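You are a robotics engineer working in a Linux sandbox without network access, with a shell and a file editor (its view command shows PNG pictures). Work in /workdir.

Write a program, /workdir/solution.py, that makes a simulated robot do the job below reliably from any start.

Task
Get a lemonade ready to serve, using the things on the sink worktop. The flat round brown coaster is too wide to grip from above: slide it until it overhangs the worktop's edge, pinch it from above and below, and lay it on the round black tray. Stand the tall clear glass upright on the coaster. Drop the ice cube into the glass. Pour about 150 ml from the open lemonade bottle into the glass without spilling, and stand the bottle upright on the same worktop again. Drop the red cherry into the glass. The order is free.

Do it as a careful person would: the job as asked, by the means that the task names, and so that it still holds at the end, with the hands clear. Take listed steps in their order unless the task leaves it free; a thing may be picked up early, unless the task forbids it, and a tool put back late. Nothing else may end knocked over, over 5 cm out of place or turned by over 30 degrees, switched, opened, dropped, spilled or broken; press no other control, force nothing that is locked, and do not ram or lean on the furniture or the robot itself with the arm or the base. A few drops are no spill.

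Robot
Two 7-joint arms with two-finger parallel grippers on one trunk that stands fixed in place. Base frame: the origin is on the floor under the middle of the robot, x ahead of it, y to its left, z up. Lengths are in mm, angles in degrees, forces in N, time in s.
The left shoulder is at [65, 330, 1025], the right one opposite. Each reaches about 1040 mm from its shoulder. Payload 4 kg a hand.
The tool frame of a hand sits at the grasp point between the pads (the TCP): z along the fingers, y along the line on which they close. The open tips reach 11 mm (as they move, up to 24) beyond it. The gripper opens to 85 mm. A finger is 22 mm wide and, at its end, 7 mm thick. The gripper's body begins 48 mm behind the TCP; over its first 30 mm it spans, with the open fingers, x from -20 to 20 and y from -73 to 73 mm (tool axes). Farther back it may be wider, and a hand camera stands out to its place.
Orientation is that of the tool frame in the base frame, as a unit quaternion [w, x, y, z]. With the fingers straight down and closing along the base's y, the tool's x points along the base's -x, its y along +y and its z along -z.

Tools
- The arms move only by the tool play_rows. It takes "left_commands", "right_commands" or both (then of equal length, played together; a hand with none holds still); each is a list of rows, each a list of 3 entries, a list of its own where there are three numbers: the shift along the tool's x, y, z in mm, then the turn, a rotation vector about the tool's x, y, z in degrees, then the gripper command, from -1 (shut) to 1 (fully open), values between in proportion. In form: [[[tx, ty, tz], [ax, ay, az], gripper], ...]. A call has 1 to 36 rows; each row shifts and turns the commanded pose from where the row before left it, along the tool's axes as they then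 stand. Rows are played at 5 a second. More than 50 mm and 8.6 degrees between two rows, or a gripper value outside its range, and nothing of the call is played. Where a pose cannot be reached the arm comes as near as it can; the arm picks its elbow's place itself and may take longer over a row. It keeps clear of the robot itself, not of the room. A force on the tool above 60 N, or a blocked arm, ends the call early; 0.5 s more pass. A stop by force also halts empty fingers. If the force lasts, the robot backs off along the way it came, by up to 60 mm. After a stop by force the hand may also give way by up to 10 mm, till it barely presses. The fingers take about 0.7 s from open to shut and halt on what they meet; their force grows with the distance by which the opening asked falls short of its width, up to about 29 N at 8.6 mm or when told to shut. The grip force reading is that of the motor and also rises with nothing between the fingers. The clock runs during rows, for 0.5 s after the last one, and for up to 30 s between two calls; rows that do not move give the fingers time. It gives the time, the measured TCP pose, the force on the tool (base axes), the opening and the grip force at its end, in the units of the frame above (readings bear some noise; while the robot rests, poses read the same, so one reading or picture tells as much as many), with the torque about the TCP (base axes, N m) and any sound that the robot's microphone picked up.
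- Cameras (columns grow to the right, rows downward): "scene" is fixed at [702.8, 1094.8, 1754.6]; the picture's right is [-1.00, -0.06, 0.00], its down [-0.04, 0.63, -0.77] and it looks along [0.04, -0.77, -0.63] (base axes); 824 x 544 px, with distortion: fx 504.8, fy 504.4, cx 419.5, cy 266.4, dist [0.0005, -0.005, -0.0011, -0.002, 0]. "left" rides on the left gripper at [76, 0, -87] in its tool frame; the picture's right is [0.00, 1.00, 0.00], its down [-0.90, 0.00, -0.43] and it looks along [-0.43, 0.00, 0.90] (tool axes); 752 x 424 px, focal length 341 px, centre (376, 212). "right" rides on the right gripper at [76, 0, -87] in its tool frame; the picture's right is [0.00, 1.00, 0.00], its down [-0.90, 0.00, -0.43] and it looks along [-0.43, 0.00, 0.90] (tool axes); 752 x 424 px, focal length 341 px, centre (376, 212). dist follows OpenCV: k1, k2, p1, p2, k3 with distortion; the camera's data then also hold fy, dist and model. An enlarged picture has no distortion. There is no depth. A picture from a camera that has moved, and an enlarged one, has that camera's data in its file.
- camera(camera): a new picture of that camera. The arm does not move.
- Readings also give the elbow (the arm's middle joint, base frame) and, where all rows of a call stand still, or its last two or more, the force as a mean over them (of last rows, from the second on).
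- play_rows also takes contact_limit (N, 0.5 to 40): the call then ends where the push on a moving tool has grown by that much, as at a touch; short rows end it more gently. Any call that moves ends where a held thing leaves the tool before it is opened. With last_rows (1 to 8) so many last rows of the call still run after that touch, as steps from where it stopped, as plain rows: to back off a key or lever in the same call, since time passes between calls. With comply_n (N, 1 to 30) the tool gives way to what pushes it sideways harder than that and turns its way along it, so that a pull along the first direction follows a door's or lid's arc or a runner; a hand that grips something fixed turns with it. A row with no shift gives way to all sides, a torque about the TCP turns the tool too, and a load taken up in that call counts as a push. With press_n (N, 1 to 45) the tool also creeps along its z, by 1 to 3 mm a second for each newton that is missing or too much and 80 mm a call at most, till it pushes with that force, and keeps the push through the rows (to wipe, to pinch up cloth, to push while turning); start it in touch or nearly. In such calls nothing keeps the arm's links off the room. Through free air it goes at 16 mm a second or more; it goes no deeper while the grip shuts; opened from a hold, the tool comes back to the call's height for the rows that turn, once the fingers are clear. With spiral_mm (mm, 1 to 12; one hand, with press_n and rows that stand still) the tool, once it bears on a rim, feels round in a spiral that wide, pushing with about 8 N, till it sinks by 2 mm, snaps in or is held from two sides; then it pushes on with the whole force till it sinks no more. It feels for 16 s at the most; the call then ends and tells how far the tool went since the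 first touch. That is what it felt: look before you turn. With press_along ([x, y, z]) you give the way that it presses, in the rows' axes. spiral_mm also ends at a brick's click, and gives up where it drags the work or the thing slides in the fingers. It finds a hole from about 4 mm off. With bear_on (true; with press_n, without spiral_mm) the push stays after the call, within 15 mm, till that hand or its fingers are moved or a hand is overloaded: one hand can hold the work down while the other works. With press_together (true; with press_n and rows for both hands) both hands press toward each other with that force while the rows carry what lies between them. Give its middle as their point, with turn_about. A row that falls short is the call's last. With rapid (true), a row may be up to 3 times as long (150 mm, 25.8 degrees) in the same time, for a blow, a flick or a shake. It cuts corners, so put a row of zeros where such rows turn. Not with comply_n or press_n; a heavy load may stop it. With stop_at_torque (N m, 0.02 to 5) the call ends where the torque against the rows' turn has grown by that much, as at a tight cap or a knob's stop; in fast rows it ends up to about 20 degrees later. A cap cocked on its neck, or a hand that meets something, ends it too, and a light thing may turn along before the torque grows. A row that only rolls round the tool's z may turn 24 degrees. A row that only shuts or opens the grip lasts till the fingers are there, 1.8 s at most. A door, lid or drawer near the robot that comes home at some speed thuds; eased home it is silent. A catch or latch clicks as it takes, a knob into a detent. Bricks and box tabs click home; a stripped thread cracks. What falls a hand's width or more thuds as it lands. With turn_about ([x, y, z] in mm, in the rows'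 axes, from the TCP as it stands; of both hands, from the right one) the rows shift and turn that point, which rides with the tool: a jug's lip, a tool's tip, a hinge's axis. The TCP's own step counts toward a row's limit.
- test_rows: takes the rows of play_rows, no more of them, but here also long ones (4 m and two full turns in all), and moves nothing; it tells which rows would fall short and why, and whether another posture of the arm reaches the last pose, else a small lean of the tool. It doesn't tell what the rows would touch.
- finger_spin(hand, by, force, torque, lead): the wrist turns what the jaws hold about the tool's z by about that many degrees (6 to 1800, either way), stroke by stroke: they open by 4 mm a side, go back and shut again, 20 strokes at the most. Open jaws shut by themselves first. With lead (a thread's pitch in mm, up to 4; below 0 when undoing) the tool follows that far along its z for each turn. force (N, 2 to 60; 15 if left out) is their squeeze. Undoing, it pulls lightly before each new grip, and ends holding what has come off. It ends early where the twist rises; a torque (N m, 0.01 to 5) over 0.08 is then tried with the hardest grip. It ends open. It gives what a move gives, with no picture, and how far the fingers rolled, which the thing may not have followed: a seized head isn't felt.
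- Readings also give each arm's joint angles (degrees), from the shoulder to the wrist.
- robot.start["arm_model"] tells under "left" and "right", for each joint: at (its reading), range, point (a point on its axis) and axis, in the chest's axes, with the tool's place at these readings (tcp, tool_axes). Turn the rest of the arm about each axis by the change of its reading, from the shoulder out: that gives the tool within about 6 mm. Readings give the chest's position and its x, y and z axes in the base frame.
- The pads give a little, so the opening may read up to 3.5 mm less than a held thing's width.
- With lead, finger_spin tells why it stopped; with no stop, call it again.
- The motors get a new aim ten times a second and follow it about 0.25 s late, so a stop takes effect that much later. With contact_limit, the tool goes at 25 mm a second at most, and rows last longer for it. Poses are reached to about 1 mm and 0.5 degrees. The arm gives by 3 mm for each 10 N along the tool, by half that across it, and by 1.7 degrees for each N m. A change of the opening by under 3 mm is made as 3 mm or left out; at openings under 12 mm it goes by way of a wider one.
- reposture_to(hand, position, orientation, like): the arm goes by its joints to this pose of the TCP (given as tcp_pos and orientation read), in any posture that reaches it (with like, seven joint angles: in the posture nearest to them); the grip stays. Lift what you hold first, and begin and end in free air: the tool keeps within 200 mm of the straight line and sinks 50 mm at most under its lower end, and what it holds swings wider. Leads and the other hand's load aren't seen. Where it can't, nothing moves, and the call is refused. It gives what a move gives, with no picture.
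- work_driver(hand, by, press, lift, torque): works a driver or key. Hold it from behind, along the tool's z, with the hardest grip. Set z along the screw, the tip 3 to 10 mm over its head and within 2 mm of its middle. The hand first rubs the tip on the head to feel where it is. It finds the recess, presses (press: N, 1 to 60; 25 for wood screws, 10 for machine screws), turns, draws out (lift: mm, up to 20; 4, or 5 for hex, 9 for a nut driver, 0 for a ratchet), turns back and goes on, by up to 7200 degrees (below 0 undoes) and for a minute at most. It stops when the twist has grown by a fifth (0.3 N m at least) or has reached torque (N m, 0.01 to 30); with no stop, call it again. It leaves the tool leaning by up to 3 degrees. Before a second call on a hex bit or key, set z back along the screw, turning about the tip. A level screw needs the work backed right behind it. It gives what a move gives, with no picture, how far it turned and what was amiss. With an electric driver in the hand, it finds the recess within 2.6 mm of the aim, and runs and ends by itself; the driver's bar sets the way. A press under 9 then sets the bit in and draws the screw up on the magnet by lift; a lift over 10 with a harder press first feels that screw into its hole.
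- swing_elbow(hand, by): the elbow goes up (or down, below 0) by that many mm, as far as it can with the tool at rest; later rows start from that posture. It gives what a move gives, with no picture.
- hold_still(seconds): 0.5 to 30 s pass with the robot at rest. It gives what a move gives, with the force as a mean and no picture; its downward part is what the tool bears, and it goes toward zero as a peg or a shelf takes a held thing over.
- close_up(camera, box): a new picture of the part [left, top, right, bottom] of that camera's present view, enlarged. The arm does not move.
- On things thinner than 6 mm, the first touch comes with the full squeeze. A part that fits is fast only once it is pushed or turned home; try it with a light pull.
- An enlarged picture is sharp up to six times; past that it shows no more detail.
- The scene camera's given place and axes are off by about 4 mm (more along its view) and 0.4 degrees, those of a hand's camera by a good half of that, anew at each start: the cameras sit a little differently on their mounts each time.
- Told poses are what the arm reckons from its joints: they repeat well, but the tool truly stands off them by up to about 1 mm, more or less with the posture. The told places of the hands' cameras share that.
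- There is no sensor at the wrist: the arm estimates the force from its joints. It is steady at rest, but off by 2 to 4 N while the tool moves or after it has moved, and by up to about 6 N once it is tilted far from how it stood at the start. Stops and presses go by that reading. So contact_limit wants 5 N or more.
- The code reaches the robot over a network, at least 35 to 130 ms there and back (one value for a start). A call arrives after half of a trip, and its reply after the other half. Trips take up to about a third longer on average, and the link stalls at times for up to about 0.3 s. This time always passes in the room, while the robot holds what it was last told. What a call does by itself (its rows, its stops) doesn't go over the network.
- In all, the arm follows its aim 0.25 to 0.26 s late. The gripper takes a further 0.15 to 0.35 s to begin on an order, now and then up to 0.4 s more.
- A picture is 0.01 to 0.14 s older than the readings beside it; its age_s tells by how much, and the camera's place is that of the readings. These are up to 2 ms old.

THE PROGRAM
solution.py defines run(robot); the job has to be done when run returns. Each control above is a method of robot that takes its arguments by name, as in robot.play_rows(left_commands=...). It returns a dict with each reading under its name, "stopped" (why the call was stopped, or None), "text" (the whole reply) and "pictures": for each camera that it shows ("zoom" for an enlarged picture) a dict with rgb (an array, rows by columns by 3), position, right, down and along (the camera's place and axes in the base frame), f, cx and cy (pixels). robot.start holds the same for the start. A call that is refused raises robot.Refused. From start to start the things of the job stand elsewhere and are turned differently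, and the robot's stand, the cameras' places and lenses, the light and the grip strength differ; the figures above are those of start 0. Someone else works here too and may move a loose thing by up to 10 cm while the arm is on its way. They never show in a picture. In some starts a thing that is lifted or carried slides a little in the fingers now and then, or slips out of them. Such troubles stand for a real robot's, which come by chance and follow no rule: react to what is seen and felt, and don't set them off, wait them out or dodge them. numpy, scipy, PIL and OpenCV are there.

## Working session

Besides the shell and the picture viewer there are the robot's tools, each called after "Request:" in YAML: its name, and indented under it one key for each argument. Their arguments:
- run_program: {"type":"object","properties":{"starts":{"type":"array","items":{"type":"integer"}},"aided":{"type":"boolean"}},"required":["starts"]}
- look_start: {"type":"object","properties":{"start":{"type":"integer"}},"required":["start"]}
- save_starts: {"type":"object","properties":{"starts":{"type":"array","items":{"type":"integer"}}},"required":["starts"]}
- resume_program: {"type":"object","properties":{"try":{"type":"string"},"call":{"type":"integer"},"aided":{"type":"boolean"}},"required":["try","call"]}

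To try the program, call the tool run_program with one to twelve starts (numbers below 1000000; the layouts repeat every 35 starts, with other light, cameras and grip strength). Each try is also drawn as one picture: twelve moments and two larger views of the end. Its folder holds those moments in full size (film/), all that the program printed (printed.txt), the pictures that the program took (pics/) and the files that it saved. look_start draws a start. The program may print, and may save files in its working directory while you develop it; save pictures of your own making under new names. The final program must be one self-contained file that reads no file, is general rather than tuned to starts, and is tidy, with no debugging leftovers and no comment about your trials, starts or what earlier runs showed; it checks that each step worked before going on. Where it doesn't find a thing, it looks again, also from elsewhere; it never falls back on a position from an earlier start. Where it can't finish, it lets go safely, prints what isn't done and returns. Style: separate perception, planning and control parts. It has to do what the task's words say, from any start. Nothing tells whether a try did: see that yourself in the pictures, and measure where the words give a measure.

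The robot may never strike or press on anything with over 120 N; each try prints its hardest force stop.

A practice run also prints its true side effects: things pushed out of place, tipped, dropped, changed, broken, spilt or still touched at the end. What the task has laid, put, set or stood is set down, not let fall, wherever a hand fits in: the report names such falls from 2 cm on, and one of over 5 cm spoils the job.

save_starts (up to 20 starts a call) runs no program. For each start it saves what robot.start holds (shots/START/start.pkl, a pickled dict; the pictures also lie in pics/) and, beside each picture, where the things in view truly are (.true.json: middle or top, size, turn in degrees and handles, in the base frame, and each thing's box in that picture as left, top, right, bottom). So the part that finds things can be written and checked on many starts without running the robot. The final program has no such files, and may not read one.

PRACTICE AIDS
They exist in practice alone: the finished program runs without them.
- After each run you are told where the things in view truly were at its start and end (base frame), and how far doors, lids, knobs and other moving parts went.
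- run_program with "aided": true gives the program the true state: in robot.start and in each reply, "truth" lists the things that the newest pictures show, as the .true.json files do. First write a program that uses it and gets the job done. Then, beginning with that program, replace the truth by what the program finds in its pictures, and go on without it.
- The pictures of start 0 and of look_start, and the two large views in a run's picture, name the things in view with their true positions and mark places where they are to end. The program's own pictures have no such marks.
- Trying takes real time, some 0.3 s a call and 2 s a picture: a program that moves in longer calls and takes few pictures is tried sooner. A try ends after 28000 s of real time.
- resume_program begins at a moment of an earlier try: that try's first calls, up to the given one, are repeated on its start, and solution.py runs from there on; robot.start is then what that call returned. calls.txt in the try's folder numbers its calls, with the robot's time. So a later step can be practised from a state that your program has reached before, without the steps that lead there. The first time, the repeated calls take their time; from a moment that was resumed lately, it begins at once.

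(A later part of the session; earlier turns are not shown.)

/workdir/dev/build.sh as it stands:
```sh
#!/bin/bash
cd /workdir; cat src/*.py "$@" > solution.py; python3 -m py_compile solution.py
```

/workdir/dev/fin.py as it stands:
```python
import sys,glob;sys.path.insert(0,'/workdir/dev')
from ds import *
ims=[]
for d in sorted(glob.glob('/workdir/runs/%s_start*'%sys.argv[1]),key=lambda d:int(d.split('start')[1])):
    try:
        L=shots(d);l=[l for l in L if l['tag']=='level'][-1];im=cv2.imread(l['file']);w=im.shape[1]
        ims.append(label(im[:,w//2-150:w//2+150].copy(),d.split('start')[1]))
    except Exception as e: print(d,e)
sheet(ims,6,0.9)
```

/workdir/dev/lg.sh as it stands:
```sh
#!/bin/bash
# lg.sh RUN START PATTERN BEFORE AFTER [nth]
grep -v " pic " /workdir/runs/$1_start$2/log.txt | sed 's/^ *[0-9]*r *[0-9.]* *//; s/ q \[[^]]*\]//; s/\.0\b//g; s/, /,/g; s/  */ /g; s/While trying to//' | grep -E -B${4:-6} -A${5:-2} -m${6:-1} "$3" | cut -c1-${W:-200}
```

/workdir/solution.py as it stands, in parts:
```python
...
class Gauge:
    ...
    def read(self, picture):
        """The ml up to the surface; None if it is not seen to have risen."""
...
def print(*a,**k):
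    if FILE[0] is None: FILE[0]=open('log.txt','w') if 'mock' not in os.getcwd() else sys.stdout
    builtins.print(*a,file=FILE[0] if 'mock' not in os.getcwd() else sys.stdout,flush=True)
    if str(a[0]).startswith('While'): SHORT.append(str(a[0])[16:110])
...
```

View /workdir/dev/v.png

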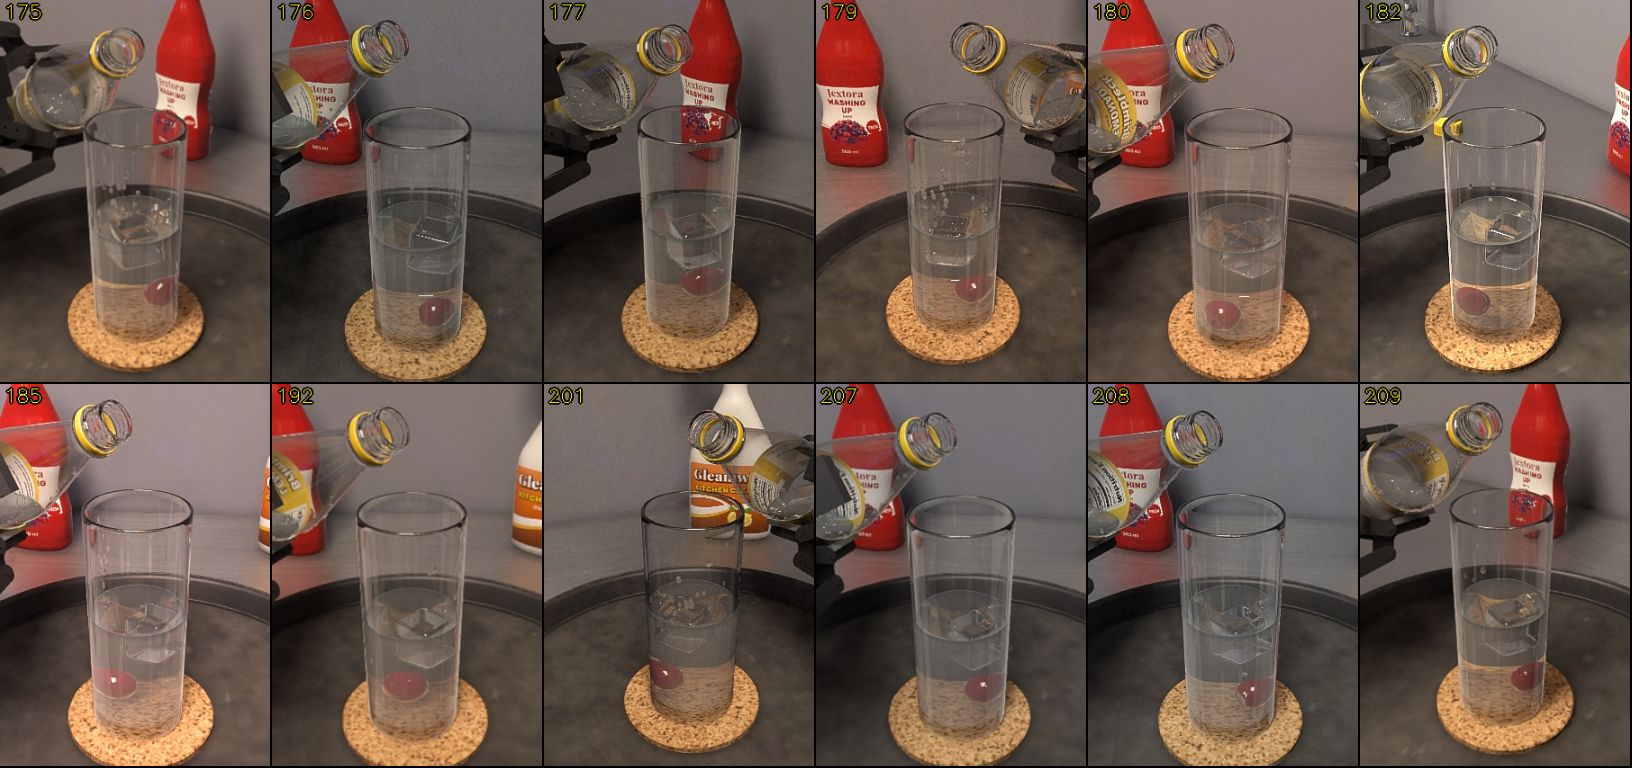

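```bash
cd /workdir; W=150 dev/lg.sh 035 180 "not in sight" 8 14; echo; W=150 dev/lg.sh 035 182 "not in sight" 8 3;  W=150 dev/lg.sh 035 182 "not in sight" 0 60 | grep -E "inspect|look|the glass"; echo; W=150 dev/lg.sh 035 192 "cherry or something" 4 1 2; for s in 175 176 177 179 180 182 185 192 201 207 208 209; do grep "  survey" runs/035_start$s/log.txt | sed 's/\[[^]]*\]//g; s/top.*//; s/  */ /g'; done
```

```text
212.8 r play 1 [789,-308,1001] F [-2,0,0] w 85.2 0 
 look 43 approach:glass 0.81 0.24 err [810,-311,910]
214.4 r play 2 [809,-313,997] F [-1,1,0] w 85.2 0 
216.4 r play 1 [809,-312,997] F [-1,2,0] w 62 25 
217.6 r play 2 [809,-313,1032] F [-1,0,0] w 62.5 25.7 
 slide 45 glass [ 1. -0. -34.]
219.4 r play 14 [809,-313,1032] F [-1,0,0] w 62.5 25.4 stopped in row 5 (right hand): the force on the tool changed by as much as was asked; the comma
221.2 r play 1 [809,-313,1032] F [-1,0,-1] w 84.8 0.2 
 stand the glass on the coaster: the glass is not in sight.
223.5 r play 8 [724,-292,1108] F [0,0,0] w 84.8 0 
227.1 r play 6 [578,-310,1184] F [0,-1,0] w 84.8 0.1 
 inspect 46 glass [ 810. -311. 910.] True 0.85 0.24 [809,-313,910]
236.7 r play 14 [665,-277,1025] F [-2,1,-1] w 84.8 0.1 
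 look 48 approach:glass 0.77 0.27 err [810,-313,910]
238.6 r play 3 [724,-292,1014] F [-1,0,0] w 84.8 0 
 look 50 approach:glass 0.81 0.26 err [811,-314,910]
240.2 r play 2 [748,-298,1009] F [-3,0,0] w 84.8 0.1 
 look 52 approach:glass 0.84 0.25 err [810,-314,910]
241.4 r play 1 [768,-304,1005] F [-2,0,0] w 84.8 0 
 look 54 approach:glass 0.84 0.25 err [810,-314,910]
242.7 r play 1 [789,-308,1001] F [-1,0,0] w 84.8 0 
 look 56 approach:glass 0.81 0.26 err [810,-314,910]
244.1 r play 2 [810,-313,997] F [-1,0,-1] w 84.8 0.1 

 survey tray [821,51,910]; coaster 0.71 0.29 [695,-214,910]; cherry 0.73 0.19 [660,-130,910]; cap 0.76 0.20 [950,402,910]; glass 0.78 0.32 [700,-342,9
158.4 l play 13 [290,657,1267] F [-1,-2,0] w 85.1 0.1 
162.7 r play 14 [634,-216,1064] F [1,0,-1] w 55.2 0.1 
 look 25 approach:coaster 0.67 0.15 err [694,-216,910]
165.4 r play 4 [692,-218,995] F [2,1,-2] w 55.2 0.1 
 look 27 approach:coaster 0.70 0.23 err [694,-215,910]
167.2 r play 4 [762,-217,958] F [1,0,-1] w 55.2 0.2 
 look 29 approach:coaster 0.34 0.23 err [694,-215,910]
 lay the coaster on the tray: the coaster is not in sight.
169.8 r play 7 [762,-219,1270] F [2,0,-2] w 85.1 0.1 
173.2 r repo 0 [289,-658,1271] F [1,0,-1] w 85.1 0.1 
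174 r play 1 [290,-658,1269] F [1,0,-1] w 85.1 0.1 
 inspect 33 coaster [ 694. -215. 910.] True 0.79 0.19 [772,-260,910]
 look 35 approach:glass 0.73 0.37 err [705,-345,910]
 look 37 approach:glass 0.77 0.38 err [703,-344,910]
 look 39 approach:glass 0.78 0.35 err [702,-343,910]
 look 41 approach:glass 0.78 0.38 err [702,-343,910]
 look 43 approach:glass 0.78 0.36 err [702,-342,910]
 look 50 stand:glass 0.75 0.36 err [692,-386,910]
 lay the coaster on the tray: the glass was in the way.
 look 52 approach:coaster 0.60 0.20 err [773,-260,910]
 look 54 approach:coaster 0.52 0.25 err [772,-260,910]
 look 56 approach:coaster 0.39 0.27 err [772,-261,910]
 look 58 draw_coaster_to_edge:coaster 0.63 0.24 err [593,-260,910]
 look 60 approach:coaster 0.73 0.16 err [593,-260,910]
 look 62 lay_coaster:tray 0.43 0.16 err [821,53,910]

306.9 r play 14 [641,-213,1037] F [1,0,1] w 55.9 0 
 look 94 approach:cherry 0.63 0.04 err [556,-231,910]
308.7 r play 3 [595,-223,982] F [1,1,0] w 55.9 0.1 
 look 96 approach:cherry 0.58 0.05 err [592,-273,910] MOVED cherry [ 36. -42. 0.] err [592,-273,910]
 drop the cherry into the glass: the cherry or something near it is not where it was.
314.8 r play 3 [675,-264,1037] F [0,0,0] w 55.9 0.1 
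 look 98 approach:cherry 0.64 0.04 err [604,-293,910] MOVED cherry [ 11. -19. 0.] err [604,-293,910]
 drop the cherry into the glass: the cherry or something near it is not where it was.
317.9 r play 3 [684,-316,1037] F [0,2,1] w 55.9 0.1 
 survey tray ; bottle 0.62 0.16 ; coaster 0.80 0.35 ; cherry 0.72 0.22 ; cap 0.65 0.17 ; glass 0.74 0.27 ; ice 0.71 0.12 ; 
 survey tray ; bottle 0.61 0.14 ; coaster 0.75 0.26 ; cherry 0.68 0.20 ; cap 0.71 0.21 ; glass 0.74 0.28 ; ice 0.63 0.14 ; 
 survey tray ; bottle 0.54 0.12 ; coaster 0.85 0.26 ; cherry 0.74 0.16 ; cap 0.76 0.15 ; glass 0.77 0.19 ; ice 0.71 0.08 ; 
 survey tray ; bottle 0.62 0.16 ; coaster 0.83 0.26 ; cherry 0.75 0.22 ; cap 0.73 0.21 ; glass 0.77 0.18 ; ice 0.51 0.09 ; 
 survey tray ; bottle 0.54 0.14 ; coaster 0.77 0.28 ; cherry 0.74 0.20 ; cap 0.72 0.23 ; glass 0.72 0.42 ; ice 0.68 0.22 ; 
 survey tray ; coaster 0.71 0.29 ; cherry 0.73 0.19 ; cap 0.76 0.20 ; glass 0.78 0.32 ; bottle 0.56 0.20 ; ice 0.60 0.22 ; 
 survey tray ; bottle 0.57 0.14 ; coaster 0.74 0.33 ; cherry 0.72 0.17 ; cap 0.67 0.16 ; glass 0.76 0.40 ; ice 0.65 0.15 ; 
 survey tray ; bottle 0.58 0.14 ; coaster 0.78 0.29 ; cherry 0.74 0.27 ; cap 0.73 0.26 ; glass 0.76 0.25 ; ice 0.67 0.18 ; 
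 survey tray ; bottle 0.66 0.17 ; coaster 0.87 0.28 ; cherry 0.80 0.19 ; cap 0.76 0.22 ; glass 0.60 0.29 ; ice 0.66 0.18 ; 
 survey tray ; bottle 0.65 0.15 ; coaster 0.81 0.32 ; cherry 0.76 0.21 ; cap 0.75 0.20 ; glass 0.77 0.30 ; ice 0.67 0.13 ; 
 survey tray ; bottle 0.54 0.14 ; coaster 0.81 0.39 ; cherry 0.72 0.19 ; cap 0.75 0.20 ; glass 0.65 0.38 ; ice 0.65 0.23 ; 
 survey tray ; bottle 0.60 0.15 ; coaster 0.77 0.31 ; cherry 0.72 0.16 ; cap 0.77 0.21 ; glass 0.62 0.34 ; ice 0.72 0.17 ; 
```

```bash
cd /workdir; cp solution.py dev/solution_run035.py; cat src/30_arm.py; dev/build.sh; cat > dev/lint.py <<'E'
import ast,re,collections
s=open('/workdir/solution.py').read();t=ast.parse(s)
words=collections.Counter(re.findall(r'[A-Za-z_]\w*',re.sub(r'""".*?"""|#.*','',s,flags=re.S) if 0 else s))
used=collections.Counter()
for n in ast.walk(t):
    if isinstance(n,ast.Name) and isinstance(n.ctx,ast.Load): used[n.id]+=1
    if isinstance(n,ast.Attribute) and isinstance(n.ctx,ast.Load): used[n.attr]+=1
defs=[]
for n in ast.walk(t):
    if isinstance(n,(ast.FunctionDef,ast.ClassDef)): defs.append(n.name)
    if isinstance(n,ast.Name) and isinstance(n.ctx,ast.Store): defs.append(n.id)
    if isinstance(n,ast.Attribute) and isinstance(n.ctx,ast.Store): defs.append(n.attr)
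    if isinstance(n,(ast.Import,ast.ImportFrom)): defs+=[a.asname or a.name for a in n.names]
print('unused',sorted({d for d in defs if not used[d] and not d.startswith('_')}))
for f in ast.walk(t):
    if isinstance(f,ast.FunctionDef):
        loads={n.id for n in ast.walk(f) if isinstance(n,ast.Name) and isinstance(n.ctx,ast.Load)}
        st={n.id for n in ast.walk(f) if isinstance(n,ast.Name) and isinstance(n.ctx,ast.Store)}|{a.arg for a in f.args.args}
        u=[x for x in st-loads if x not in('_','self')]
        if u: print(f.name,u)
for i,l in enumerate(s.split('\n'),1):
    if len(l)>120 or l!=l.rstrip(): print(i,len(l),l[:80])
print(len(s.split('\n')),'lines; prints',s.count('print('),'open',s.count('open('),re.findall(r'(?i)trial|debug|earlier|start \d|run \d|todo',s))
E
python dev/lint.py
```

```text
# ======================================================================
# Planning
# ======================================================================

SIDES = ("right", "left")
OTHER = {"left": "right", "right": "left"}


class Arm:
    """Kinematics of one arm, for many postures at once (angles in degrees)."""

    ELBOW, WRIST = 13, 20    # among the points along the arm

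    def __init__(self, model, chest, chest_axes):
        axes = np.array(chest_axes, float)
        self.rest = np.array(model["at"])
        self.low, self.high = np.array(model["range"]).T
        self.points = np.array(chest) + np.array(model["point"]) @ axes
        self.axes = unit(np.array(model["axis"]) @ axes)
        self.tcp = np.array(chest) + np.array(model["tcp"]) @ axes
        self.tool = (np.array(model["tool_axes"]) @ axes).T
        self.skews = np.array([np.cross(np.eye(3), a) for a in self.axes])
        self.shoulder = vec(self.points[0], self.points[1][2])

    def forward(self, q):
        """TCP, tool axes, and a point on and the direction of each joint's axis."""
        angles = np.radians(q - self.rest)[..., None, None]
        R = np.eye(3) + np.sin(angles) * self.skews + (1 - np.cos(angles)) * (self.skews @ self.skews)
        for k in range(1, 7):
            R[:, k] = R[:, k - 1] @ R[:, k]
        spans = np.diff(np.vstack([self.points, self.tcp]), axis=0)
        ends = self.points[0] + np.cumsum((R @ spans[..., None])[..., 0], 1)
        points = np.concatenate([np.tile(self.points[0], (len(q), 1, 1)), ends[:, :-1]], 1)
        return ends[:, -1], R[:, -1] @ self.tool, points, (R @ self.axes[..., None])[..., 0]

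    def links(self, q):
        """Points along the arm, from its base to the TCP."""
        tcp, _, joints, _ = self.forward(q)
        knots = [joints[:, 0] - UP * 150, joints[:, 1], joints[:, 3], joints[:, 5], tcp]
        shares = np.linspace(0, 1, 7)[:, None, None]
        return np.concatenate([a + shares * (b - a) for a, b in zip(knots, knots[1:])]).transpose(1, 0, 2)

    def solve(self, q, poses, rounds, raise_elbow=False):
        """Postures near q that reach the poses, and what they miss in mm."""
        p, R, lever = np.array([pose.p for pose in poses]), np.array([pose.R for pose in poses]), 250.0
        low, high = np.minimum(self.low, q), np.maximum(self.high, q)
        for step in range(rounds + 1):
            at, axes_now, points, axes = self.forward(q)
            rest = R @ axes_now.transpose(0, 2, 1)
            sine = (rest - rest.transpose(0, 2, 1))[:, [2, 0, 1], [1, 2, 0]] / 2 + 1e-9
            angle = np.arctan2(np.linalg.norm(sine, axis=1), (np.trace(rest, axis1=1, axis2=2) - 1) / 2)
            error = np.hstack([p - at, lever * angle[:, None] * unit(sine)])
            miss = np.linalg.norm(error, axis=1)
            if step == rounds:
                return q, miss
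            J = np.concatenate([np.cross(axes, at[:, None] - points), lever * axes], 2)
            inverse = J @ np.linalg.inv(J.transpose(0, 2, 1) @ J + 100.0 * np.eye(6))
            wish = np.zeros_like(q)
            if raise_elbow and step < rounds - 2:
                wish[:, :3] = np.cross(axes[:, :3], points[:, 3:4] - points[:, :3])[..., 2] / 1500
                wish[:, 2] -= 0.05 * np.radians(q[:, 2])
                wish += 0.01 * (np.maximum(self.low + 25 - q, 0) - np.maximum(q - self.high + 25, 0))
            error -= np.einsum("njk,nj->nk", J, wish)
            change = np.degrees(wish + np.einsum("njk,nk->nj", inverse, error))
            change /= np.maximum(1.0, np.abs(change).max(1, keepdims=True) / 25.0)
            q = np.clip(q + change, low, high)

    def postures_for(self, poses):
        """Elbow-up postures for the poses: all with the wrist bent down, then all with it bent up."""
        poses = poses * 2
        R = np.array([pose.R for pose in poses])
        wrist = np.array([pose.backed(WRIST_LENGTH).p for pose in poses]) - self.shoulder
        q = np.tile([0.0, 25.0, 0.0, 95.0, 0.0, 50.0, 0.0], (len(poses), 1))
        q[:, 0] = np.degrees(np.arctan2(wrist[:, 1], wrist[:, 0])) * np.sign(self.axes[0][2])
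        q[len(poses) // 2:, 5] *= -1
        _, axes_now, _, axes = self.forward(q)
        rest = axes_now.transpose(0, 2, 1) @ R
        roll = np.arctan2(rest[:, 1, 0] - rest[:, 0, 1], rest[:, 0, 0] + rest[:, 1, 1])
        q[:, 6] = np.degrees(roll) * np.sign(np.einsum("nk,nk->n", axes[:, 6], axes_now[:, :, 2]))
        return self.solve(np.clip(q, self.low, self.high), poses, 25, raise_elbow=True)[0]

    def elbow_height(self, q):
        return self.links(q)[:, self.ELBOW, 2] - self.shoulder[2]

    def moment(self, links, load):
        """The moment of the arm's weight about the shoulder in N m, with a load of so many kg in the hand."""
        levers = (links - self.shoulder)[..., :2] / 100
        own = 2 * levers[:, self.ELBOW] + 2 * levers[:, self.WRIST] + levers[:, -1]
        return np.linalg.norm(own + load[:, None] * levers[:, -1], axis=1)

    def swivel(self, links):
        """Degrees by which the plane of upper arm and forearm leans to one side."""
        normals = unit(np.cross(links[:, self.ELBOW] - self.shoulder, links[:, self.WRIST] - self.shoulder) + 1e-6)
        return np.degrees(np.arcsin(np.abs(normals[:, 2])))

    def slack(self, q):
        """Degrees left to the nearest joint limit."""
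        return np.minimum(q - self.low, self.high - q).min(-1)
unused ['run']
stage ['plan']
2348 lines; prints 3 open 0 []
```

```bash
cd /workdir; dev/build.sh dev/log.py; cmp solution.py dev/solution_run035.py && echo same
```

```text
same
```

Request:
run_program:
  starts: [213,216,218,219,221,222,223,224,225,226,228,229]

```text
start 213: the program ran to its end; ended at 512 s after 368 calls; force stops 0; side effects: none; picture: runs/036_start213/film.png
truly, at the start (base frame, mm): coaster middle [534.0, -479.0, 913.0], turned 0.0 degrees; round tray middle [720.0, -50.0, 922.0], turned 180.0 degrees; tall glass middle [802.0, -306.0, 985.0], turned -15.0 degrees; ice cube middle [642.0, 280.0, 922.0], turned 47.0 degrees; lemonade bottle middle [792.0, 380.0, 1026.0], turned 156.0 degrees; right sink unit worktop top [788.0, -10.0, 910.0], turned -90.0 degrees; cocktail cherry middle [560.0, -230.0, 919.0], turned 180.0 degrees
truly, at the end (base frame, mm): coaster middle [727.0, -52.0, 917.0], turned -6.0 degrees; round tray middle [720.0, -50.0, 922.0], turned 180.0 degrees; tall glass middle [727.0, -55.0, 995.0], turned 6.0 degrees; lemonade bottle middle [792.0, 380.0, 1026.0], turned 156.0 degrees; right sink unit worktop top [788.0, -10.0, 910.0], turned -90.0 degrees; lid middle [850.0, 300.0, 918.0], turned 180.0 degrees; washing-up liquid middle [998.0, 90.0, 1022.0], turned -100.0 degrees
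truly, parts that move: spray bottle trigger turns from 0 (shut) to 20 (open) degrees: -0 at the start, -0 to -0 on the way, -0 at the end
UNDONE; []; ml 151; clock 512

start 216: the program ran to its end; ended at 546 s after 430 calls; force stops 0; side effects: none; picture: runs/036_start216/film.png
truly, at the start (base frame, mm): coaster middle [633.0, 45.0, 913.0], turned 110.0 degrees; round tray middle [720.0, 350.0, 922.0], turned 180.0 degrees; tall glass middle [954.0, -102.0, 985.0], turned 33.0 degrees; ice cube middle [557.0, 577.0, 922.0], turned 129.0 degrees; lemonade bottle middle [656.0, 792.0, 1026.0], turned -173.0 degrees; right sink unit worktop top [788.0, 390.0, 910.0], turned -90.0 degrees; cocktail cherry middle [560.0, 170.0, 919.0], turned 180.0 degrees
truly, at the end (base frame, mm): coaster middle [717.0, 352.0, 917.0], turned 173.0 degrees; round tray middle [720.0, 350.0, 922.0], turned 180.0 degrees; tall glass middle [714.0, 351.0, 995.0], turned 66.0 degrees; lemonade bottle middle [657.0, 792.0, 1026.0], turned -177.0 degrees; right sink unit worktop top [788.0, 390.0, 910.0], turned -90.0 degrees; lid middle [850.0, 700.0, 918.0], turned 180.0 degrees
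truly, parts that move: spray bottle trigger turns from 0 (shut) to 20 (open) degrees: -0 at the start, -0 to -0 on the way, -0 at the end
UNDONE; []; ml 152; clock 545; lay the coaster on the tray: the coaster or something near it is not where it was.

start 218: the program ran to its end; ended at 513 s after 374 calls; force stops 0; side effects: none; picture: runs/036_start218/film.png
truly, at the start (base frame, mm): coaster middle [647.0, -214.0, 913.0], turned 81.0 degrees; round tray middle [720.0, 50.0, 922.0], turned 180.0 degrees; tall glass middle [959.0, -305.0, 985.0], turned -76.0 degrees; ice cube middle [805.0, 387.0, 922.0], turned -161.0 degrees; lemonade bottle middle [582.0, 434.0, 1026.0], turned -144.0 degrees; right sink unit worktop top [788.0, 90.0, 910.0], turned -90.0 degrees; cocktail cherry middle [560.0, -130.0, 919.0], turned 180.0 degrees
truly, at the end (base frame, mm): coaster middle [721.0, 49.0, 917.0], turned 142.0 degrees; round tray middle [720.0, 50.0, 922.0], turned 180.0 degrees; tall glass middle [723.0, 49.0, 995.0], turned -48.0 degrees; lemonade bottle middle [580.0, 435.0, 1026.0], turned -138.0 degrees; right sink unit worktop top [788.0, 90.0, 910.0], turned -90.0 degrees; lid middle [850.0, 400.0, 918.0], turned 180.0 degrees
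truly, parts that move: spray bottle trigger turns from 0 (shut) to 20 (open) degrees: -0 at the start, -0 to -0 on the way, -0 at the end; sink unit cupboard door turns from 0 (shut) to 94 (open) degrees: 0 at the start, 0 to 0 on the way, 0 at the end
UNDONE; []; ml 155; clock 512

start 219: the program ran to its end; ended at 483 s after 359 calls; force stops 0; side effects: none; picture: runs/036_start219/film.png
truly, at the start (base frame, mm): coaster middle [644.0, -297.0, 913.0], turned -4.0 degrees; round tray middle [770.0, 50.0, 922.0], turned 180.0 degrees; tall glass middle [802.0, -349.0, 985.0], turned -87.0 degrees; ice cube middle [608.0, 486.0, 922.0], turned -97.0 degrees; lemonade bottle middle [818.0, 325.0, 1026.0], turned 103.0 degrees; right sink unit worktop top [838.0, 90.0, 910.0], turned -90.0 degrees; cocktail cherry middle [610.0, -130.0, 919.0], turned 180.0 degrees
truly, at the end (base frame, mm): coaster middle [769.0, 53.0, 917.0], turned 60.0 degrees; round tray middle [770.0, 50.0, 922.0], turned 180.0 degrees; tall glass middle [765.0, 52.0, 995.0], turned -72.0 degrees; lemonade bottle middle [820.0, 324.0, 1026.0], turned 104.0 degrees; right sink unit worktop top [838.0, 90.0, 910.0], turned -90.0 degrees; lid middle [900.0, 400.0, 918.0], turned 180.0 degrees; washing-up liquid middle [1048.0, 190.0, 1022.0], turned -100.0 degrees
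truly, parts that move: spray bottle trigger turns from 0 (shut) to 20 (open) degrees: -0 at the start, -0 to -0 on the way, -0 at the end; sink unit cupboard door turns from 0 (shut) to 94 (open) degrees: 0 at the start, 0 to 0 on the way, 0 at the end
UNDONE; []; ml 157; clock 483

start 221: the program ran to its end; ended at 504 s after 364 calls; force stops 0; side effects: none; picture: runs/036_start221/film.png
truly, at the start (base frame, mm): coaster middle [799.0, -464.0, 913.0], turned 12.0 degrees; round tray middle [820.0, 0.0, 922.0], turned 180.0 degrees; tall glass middle [865.0, -249.0, 985.0], turned 100.0 degrees; ice cube middle [739.0, 350.0, 922.0], turned -103.0 degrees; lemonade bottle middle [661.0, 484.0, 1026.0], turned 39.0 degrees; right sink unit worktop top [888.0, 40.0, 910.0], turned -90.0 degrees; cocktail cherry middle [660.0, -180.0, 919.0], turned 180.0 degrees
truly, at the end (base frame, mm): coaster middle [820.0, -1.0, 917.0], turned 4.0 degrees; round tray middle [820.0, 0.0, 922.0], turned 180.0 degrees; tall glass middle [820.0, -3.0, 995.0], turned 118.0 degrees; lemonade bottle middle [663.0, 483.0, 1026.0], turned 29.0 degrees; right sink unit worktop top [888.0, 40.0, 910.0], turned -90.0 degrees
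truly, parts that move: spray bottle trigger turns from 0 (shut) to 20 (open) degrees: -0 at the start, -0 to -0 on the way, -0 at the end; sink unit cupboard door turns from 0 (shut) to 94 (open) degrees: 0 at the start, 0 to 0 on the way, 0 at the end
UNDONE; []; ml 146; clock 503

start 222: the program ran to its end; ended at 524 s after 380 calls; force stops 0; side effects: none; picture: runs/036_start222/film.png
truly, at the start (base frame, mm): coaster middle [530.0, -494.0, 913.0], turned 156.0 degrees; round tray middle [720.0, -50.0, 922.0], turned 180.0 degrees; tall glass middle [810.0, -497.0, 985.0], turned 59.0 degrees; ice cube middle [600.0, 199.0, 922.0], turned 101.0 degrees; lemonade bottle middle [709.0, 437.0, 1026.0], turned 177.0 degrees; right sink unit worktop top [788.0, -9.0, 910.0], turned -90.0 degrees; cocktail cherry middle [560.0, -230.0, 919.0], turned -180.0 degrees
truly, at the end (base frame, mm): coaster middle [722.0, -46.0, 917.0], turned 162.0 degrees; round tray middle [720.0, -50.0, 922.0], turned -180.0 degrees; tall glass middle [721.0, -45.0, 995.0], turned 100.0 degrees; lemonade bottle middle [699.0, 436.0, 1026.0], turned 126.0 degrees; right sink unit worktop top [788.0, -9.0, 910.0], turned -90.0 degrees; lid middle [850.0, 300.0, 918.0], turned -180.0 degrees
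truly, parts that move: spray bottle trigger turns from 0 (shut) to 20 (open) degrees: -0 at the start, -0 to -0 on the way, -0 at the end
UNDONE; []; ml 150; clock 523

start 223: the program ran to its end; ended at 557 s after 374 calls; force stops 0; side effects: none; picture: runs/036_start223/film.png
truly, at the start (base frame, mm): coaster middle [544.0, -241.0, 913.0], turned 95.0 degrees; round tray middle [720.0, 150.0, 922.0], turned 180.0 degrees; tall glass middle [969.0, -220.0, 985.0], turned -112.0 degrees; ice cube middle [629.0, 459.0, 922.0], turned -143.0 degrees; lemonade bottle middle [692.0, 570.0, 1026.0], turned -146.0 degrees; right sink unit worktop top [788.0, 190.0, 910.0], turned -90.0 degrees; cocktail cherry middle [560.0, -30.0, 919.0], turned 180.0 degrees
truly, at the end (base frame, mm): coaster middle [715.0, 153.0, 917.0], turned 91.0 degrees; round tray middle [720.0, 150.0, 922.0], turned 180.0 degrees; tall glass middle [716.0, 154.0, 995.0], turned -85.0 degrees; lemonade bottle middle [686.0, 571.0, 1026.0], turned -155.0 degrees; right sink unit worktop top [788.0, 190.0, 910.0], turned -90.0 degrees; lid middle [850.0, 500.0, 918.0], turned 180.0 degrees
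truly, parts that move: spray bottle trigger turns from 0 (shut) to 20 (open) degrees: -0 at the start, -0 to -0 on the way, -0 at the end
UNDONE; []; ml 147; clock 556

start 224: the program ran to its end; ended at 544 s after 382 calls; force stops 0; side effects: none; picture: runs/036_start224/film.png
truly, at the start (base frame, mm): coaster middle [793.0, -313.0, 913.0], turned -71.0 degrees; round tray middle [770.0, 150.0, 922.0], turned 180.0 degrees; tall glass middle [960.0, -212.0, 985.0], turned -78.0 degrees; ice cube middle [691.0, 471.0, 922.0], turned 164.0 degrees; lemonade bottle middle [614.0, 581.0, 1026.0], turned 110.0 degrees; right sink unit worktop top [838.0, 190.0, 910.0], turned -90.0 degrees; cocktail cherry middle [610.0, -30.0, 919.0], turned 180.0 degrees
truly, at the end (base frame, mm): coaster middle [768.0, 147.0, 917.0], turned -65.0 degrees; round tray middle [770.0, 150.0, 922.0], turned 180.0 degrees; tall glass middle [765.0, 147.0, 995.0], turned -51.0 degrees; lemonade bottle middle [614.0, 581.0, 1026.0], turned 115.0 degrees; right sink unit worktop top [838.0, 190.0, 910.0], turned -90.0 degrees
truly, parts that move: spray bottle trigger turns from 0 (shut) to 20 (open) degrees: -0 at the start, -0 to -0 on the way, -0 at the end; sink unit cupboard door turns from 0 (shut) to 94 (open) degrees: 0 at the start, 0 to 0 on the way, 0 at the end
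UNDONE; []; ml 150; clock 544

start 225: the program ran to its end; ended at 503 s after 380 calls; force stops 0; side effects: none; picture: runs/036_start225/film.png
truly, at the start (base frame, mm): coaster middle [711.0, -321.0, 913.0], turned -13.0 degrees; round tray middle [720.0, 0.0, 922.0], turned 180.0 degrees; tall glass middle [841.0, -427.0, 985.0], turned -36.0 degrees; ice cube middle [594.0, 306.0, 922.0], turned 107.0 degrees; lemonade bottle middle [521.0, 373.0, 1026.0], turned -96.0 degrees; right sink unit worktop top [788.0, 40.0, 910.0], turned -90.0 degrees; cocktail cherry middle [560.0, -180.0, 919.0], turned 180.0 degrees
truly, at the end (base frame, mm): coaster middle [720.0, 0.0, 917.0], turned -17.0 degrees; round tray middle [720.0, 0.0, 922.0], turned 180.0 degrees; tall glass middle [718.0, -1.0, 995.0], turned -2.0 degrees; lemonade bottle middle [516.0, 371.0, 1026.0], turned -99.0 degrees
truly, parts that move: spray bottle trigger turns from 0 (shut) to 20 (open) degrees: -0 at the start, -0 to -0 on the way, -0 at the end; sink unit cupboard door turns from 0 (shut) to 94 (open) degrees: 0 at the start, 0 to 0 on the way, 0 at the end
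UNDONE; []; ml 147; clock 503; drop the ice into the glass: the ice or something near it is not where it was.; drop the ice into the glass: the ice or something near it is not where it was.

start 226: the program ran to its end; ended at 507 s after 380 calls; force stops 0; side effects: none; picture: runs/036_start226/film.png
truly, at the start (base frame, mm): coaster middle [604.0, -322.0, 913.0], turned 144.0 degrees; round tray middle [720.0, 50.0, 922.0], turned 180.0 degrees; tall glass middle [924.0, -375.0, 985.0], turned -33.0 degrees; ice cube middle [636.0, 322.0, 922.0], turned 145.0 degrees; lemonade bottle middle [710.0, 528.0, 1026.0], turned -59.0 degrees; right sink unit worktop top [788.0, 91.0, 910.0], turned -90.0 degrees; cocktail cherry middle [560.0, -130.0, 919.0], turned -180.0 degrees
truly, at the end (base frame, mm): coaster middle [721.0, 47.0, 917.0], turned 141.0 degrees; round tray middle [720.0, 50.0, 922.0], turned -180.0 degrees; tall glass middle [719.0, 45.0, 995.0], turned 0.0 degrees; lemonade bottle middle [701.0, 526.0, 1026.0], turned -58.0 degrees; right sink unit worktop top [788.0, 91.0, 910.0], turned -90.0 degrees; lid middle [850.0, 400.0, 918.0], turned -180.0 degrees
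truly, parts that move: spray bottle trigger turns from 0 (shut) to 20 (open) degrees: -0 at the start, -0 to -0 on the way, -0 at the end
UNDONE; []; ml 151; clock 507

start 228: the program ran to its end; ended at 512 s after 345 calls; force stops 0; side effects: none; picture: runs/036_start228/film.png
truly, at the start (base frame, mm): coaster middle [752.0, -371.0, 913.0], turned 69.0 degrees; round tray middle [720.0, 100.0, 922.0], turned 180.0 degrees; tall glass middle [875.0, -271.0, 985.0], turned 158.0 degrees; ice cube middle [577.0, 501.0, 922.0], turned 36.0 degrees; lemonade bottle middle [803.0, 352.0, 1026.0], turned 89.0 degrees; right sink unit worktop top [788.0, 140.0, 910.0], turned -90.0 degrees; cocktail cherry middle [560.0, -80.0, 919.0], turned 180.0 degrees
truly, at the end (base frame, mm): coaster middle [719.0, 102.0, 917.0], turned 53.0 degrees; round tray middle [720.0, 100.0, 922.0], turned 180.0 degrees; tall glass middle [718.0, 101.0, 995.0], turned -173.0 degrees; lemonade bottle middle [800.0, 351.0, 1026.0], turned 88.0 degrees; right sink unit worktop top [788.0, 140.0, 910.0], turned -90.0 degrees; lid middle [850.0, 450.0, 918.0], turned 180.0 degrees; washing-up liquid middle [998.0, 240.0, 1022.0], turned -100.0 degrees
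truly, parts that move: spray bottle trigger turns from 0 (shut) to 20 (open) degrees: -0 at the start, -0 to -0 on the way, -0 at the end
UNDONE; []; ml 146; clock 511

start 229: the program ran to its end; ended at 527 s after 364 calls; force stops 0; side effects: none; picture: runs/036_start229/film.png
truly, at the start (base frame, mm): coaster middle [693.0, -416.0, 913.0], turned -68.0 degrees; round tray middle [770.0, 50.0, 922.0], turned 180.0 degrees; tall glass middle [726.0, -202.0, 985.0], turned 54.0 degrees; ice cube middle [702.0, 481.0, 922.0], turned -59.0 degrees; lemonade bottle middle [843.0, 520.0, 1026.0], turned 53.0 degrees; right sink unit worktop top [838.0, 90.0, 910.0], turned -90.0 degrees; cocktail cherry middle [610.0, -130.0, 919.0], turned 180.0 degrees
truly, at the end (base frame, mm): coaster middle [769.0, 53.0, 917.0], turned -67.0 degrees; round tray middle [770.0, 50.0, 922.0], turned 180.0 degrees; tall glass middle [767.0, 53.0, 995.0], turned 42.0 degrees; lemonade bottle middle [844.0, 519.0, 1026.0], turned 54.0 degrees; right sink unit worktop top [838.0, 90.0, 910.0], turned -90.0 degrees; lid middle [900.0, 400.0, 918.0], turned 180.0 degrees
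truly, parts that move: spray bottle trigger turns from 0 (shut) to 20 (open) degrees: -0 at the start, -0 to -0 on the way, -0 at the end; sink unit cupboard door turns from 0 (shut) to 94 (open) degrees: 0 at the start, 0 to 0 on the way, 0 at the end
UNDONE; []; ml 147; clock 526
```

```bash
cd /workdir && export OMP_NUM_THREADS=1 OPENBLAS_NUM_THREADS=1 && python dev/fin.py 036; ls; ls tries 2>/dev/null | tail -30
```

```text
__pycache__
dev
pics
runs
shots
solution.py
src
start0
```

View /workdir/dev/v.png

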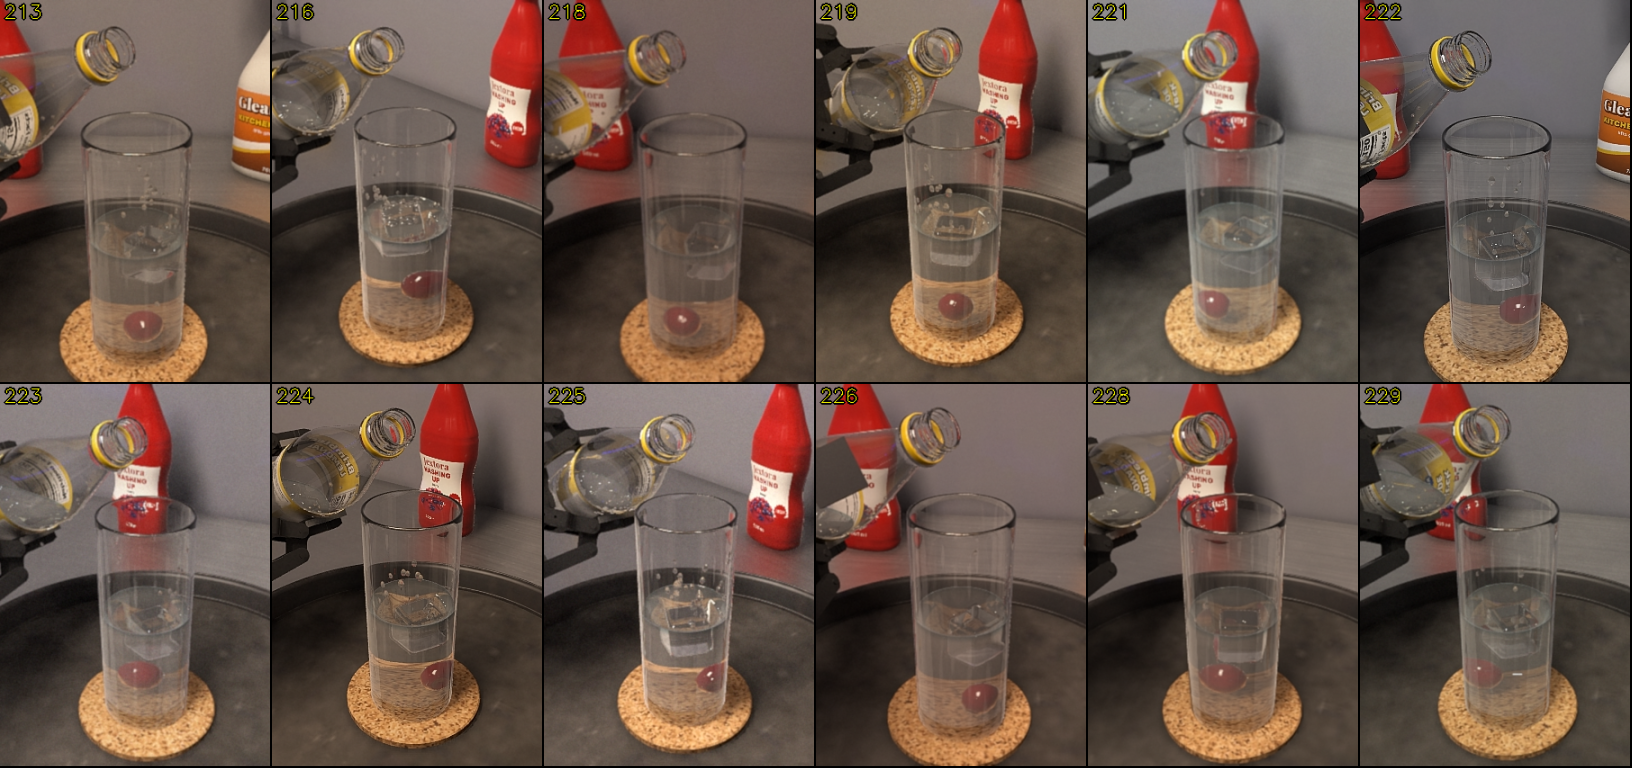

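```bash
cd /workdir && ls runs | tail -8; cat dev/fin.py; cat dev/build.sh; wc -l src/*.py
```

```text
036_start221
036_start222
036_start223
036_start224
036_start225
036_start226
036_start228
036_start229
import sys,glob;sys.path.insert(0,'/workdir/dev')
from ds import *
ims=[]
for d in sorted(glob.glob('/workdir/runs/%s_start*'%sys.argv[1]),key=lambda d:int(d.split('start')[1])):
    try:
        L=shots(d);l=[l for l in L if l['tag']=='level'][-1];im=cv2.imread(l['file']);w=im.shape[1]
        ims.append(label(im[:,w//2-150:w//2+150].copy(),d.split('start')[1]))
    except Exception as e: print(d,e)
sheet(ims,6,0.9)
#!/bin/bash
cd /workdir; cat src/*.py "$@" > solution.py; python3 -m py_compile solution.py
    20 src/00_head.py
    15 src/05_things.py
   108 src/10_geometry.py
   203 src/15_world.py
   122 src/20_picture.py
   148 src/22_patterns.py
   181 src/24_find.py
    62 src/26_pour_sight.py
   100 src/30_arm.py
   163 src/32_judge.py
   348 src/34_moves.py
   113 src/36_planner.py
   169 src/40_control.py
   108 src/50_job.py
    94 src/52_look.py
    61 src/53_pouring.py
   222 src/54_steps.py
   110 src/56_pour.py
  2347 total
```

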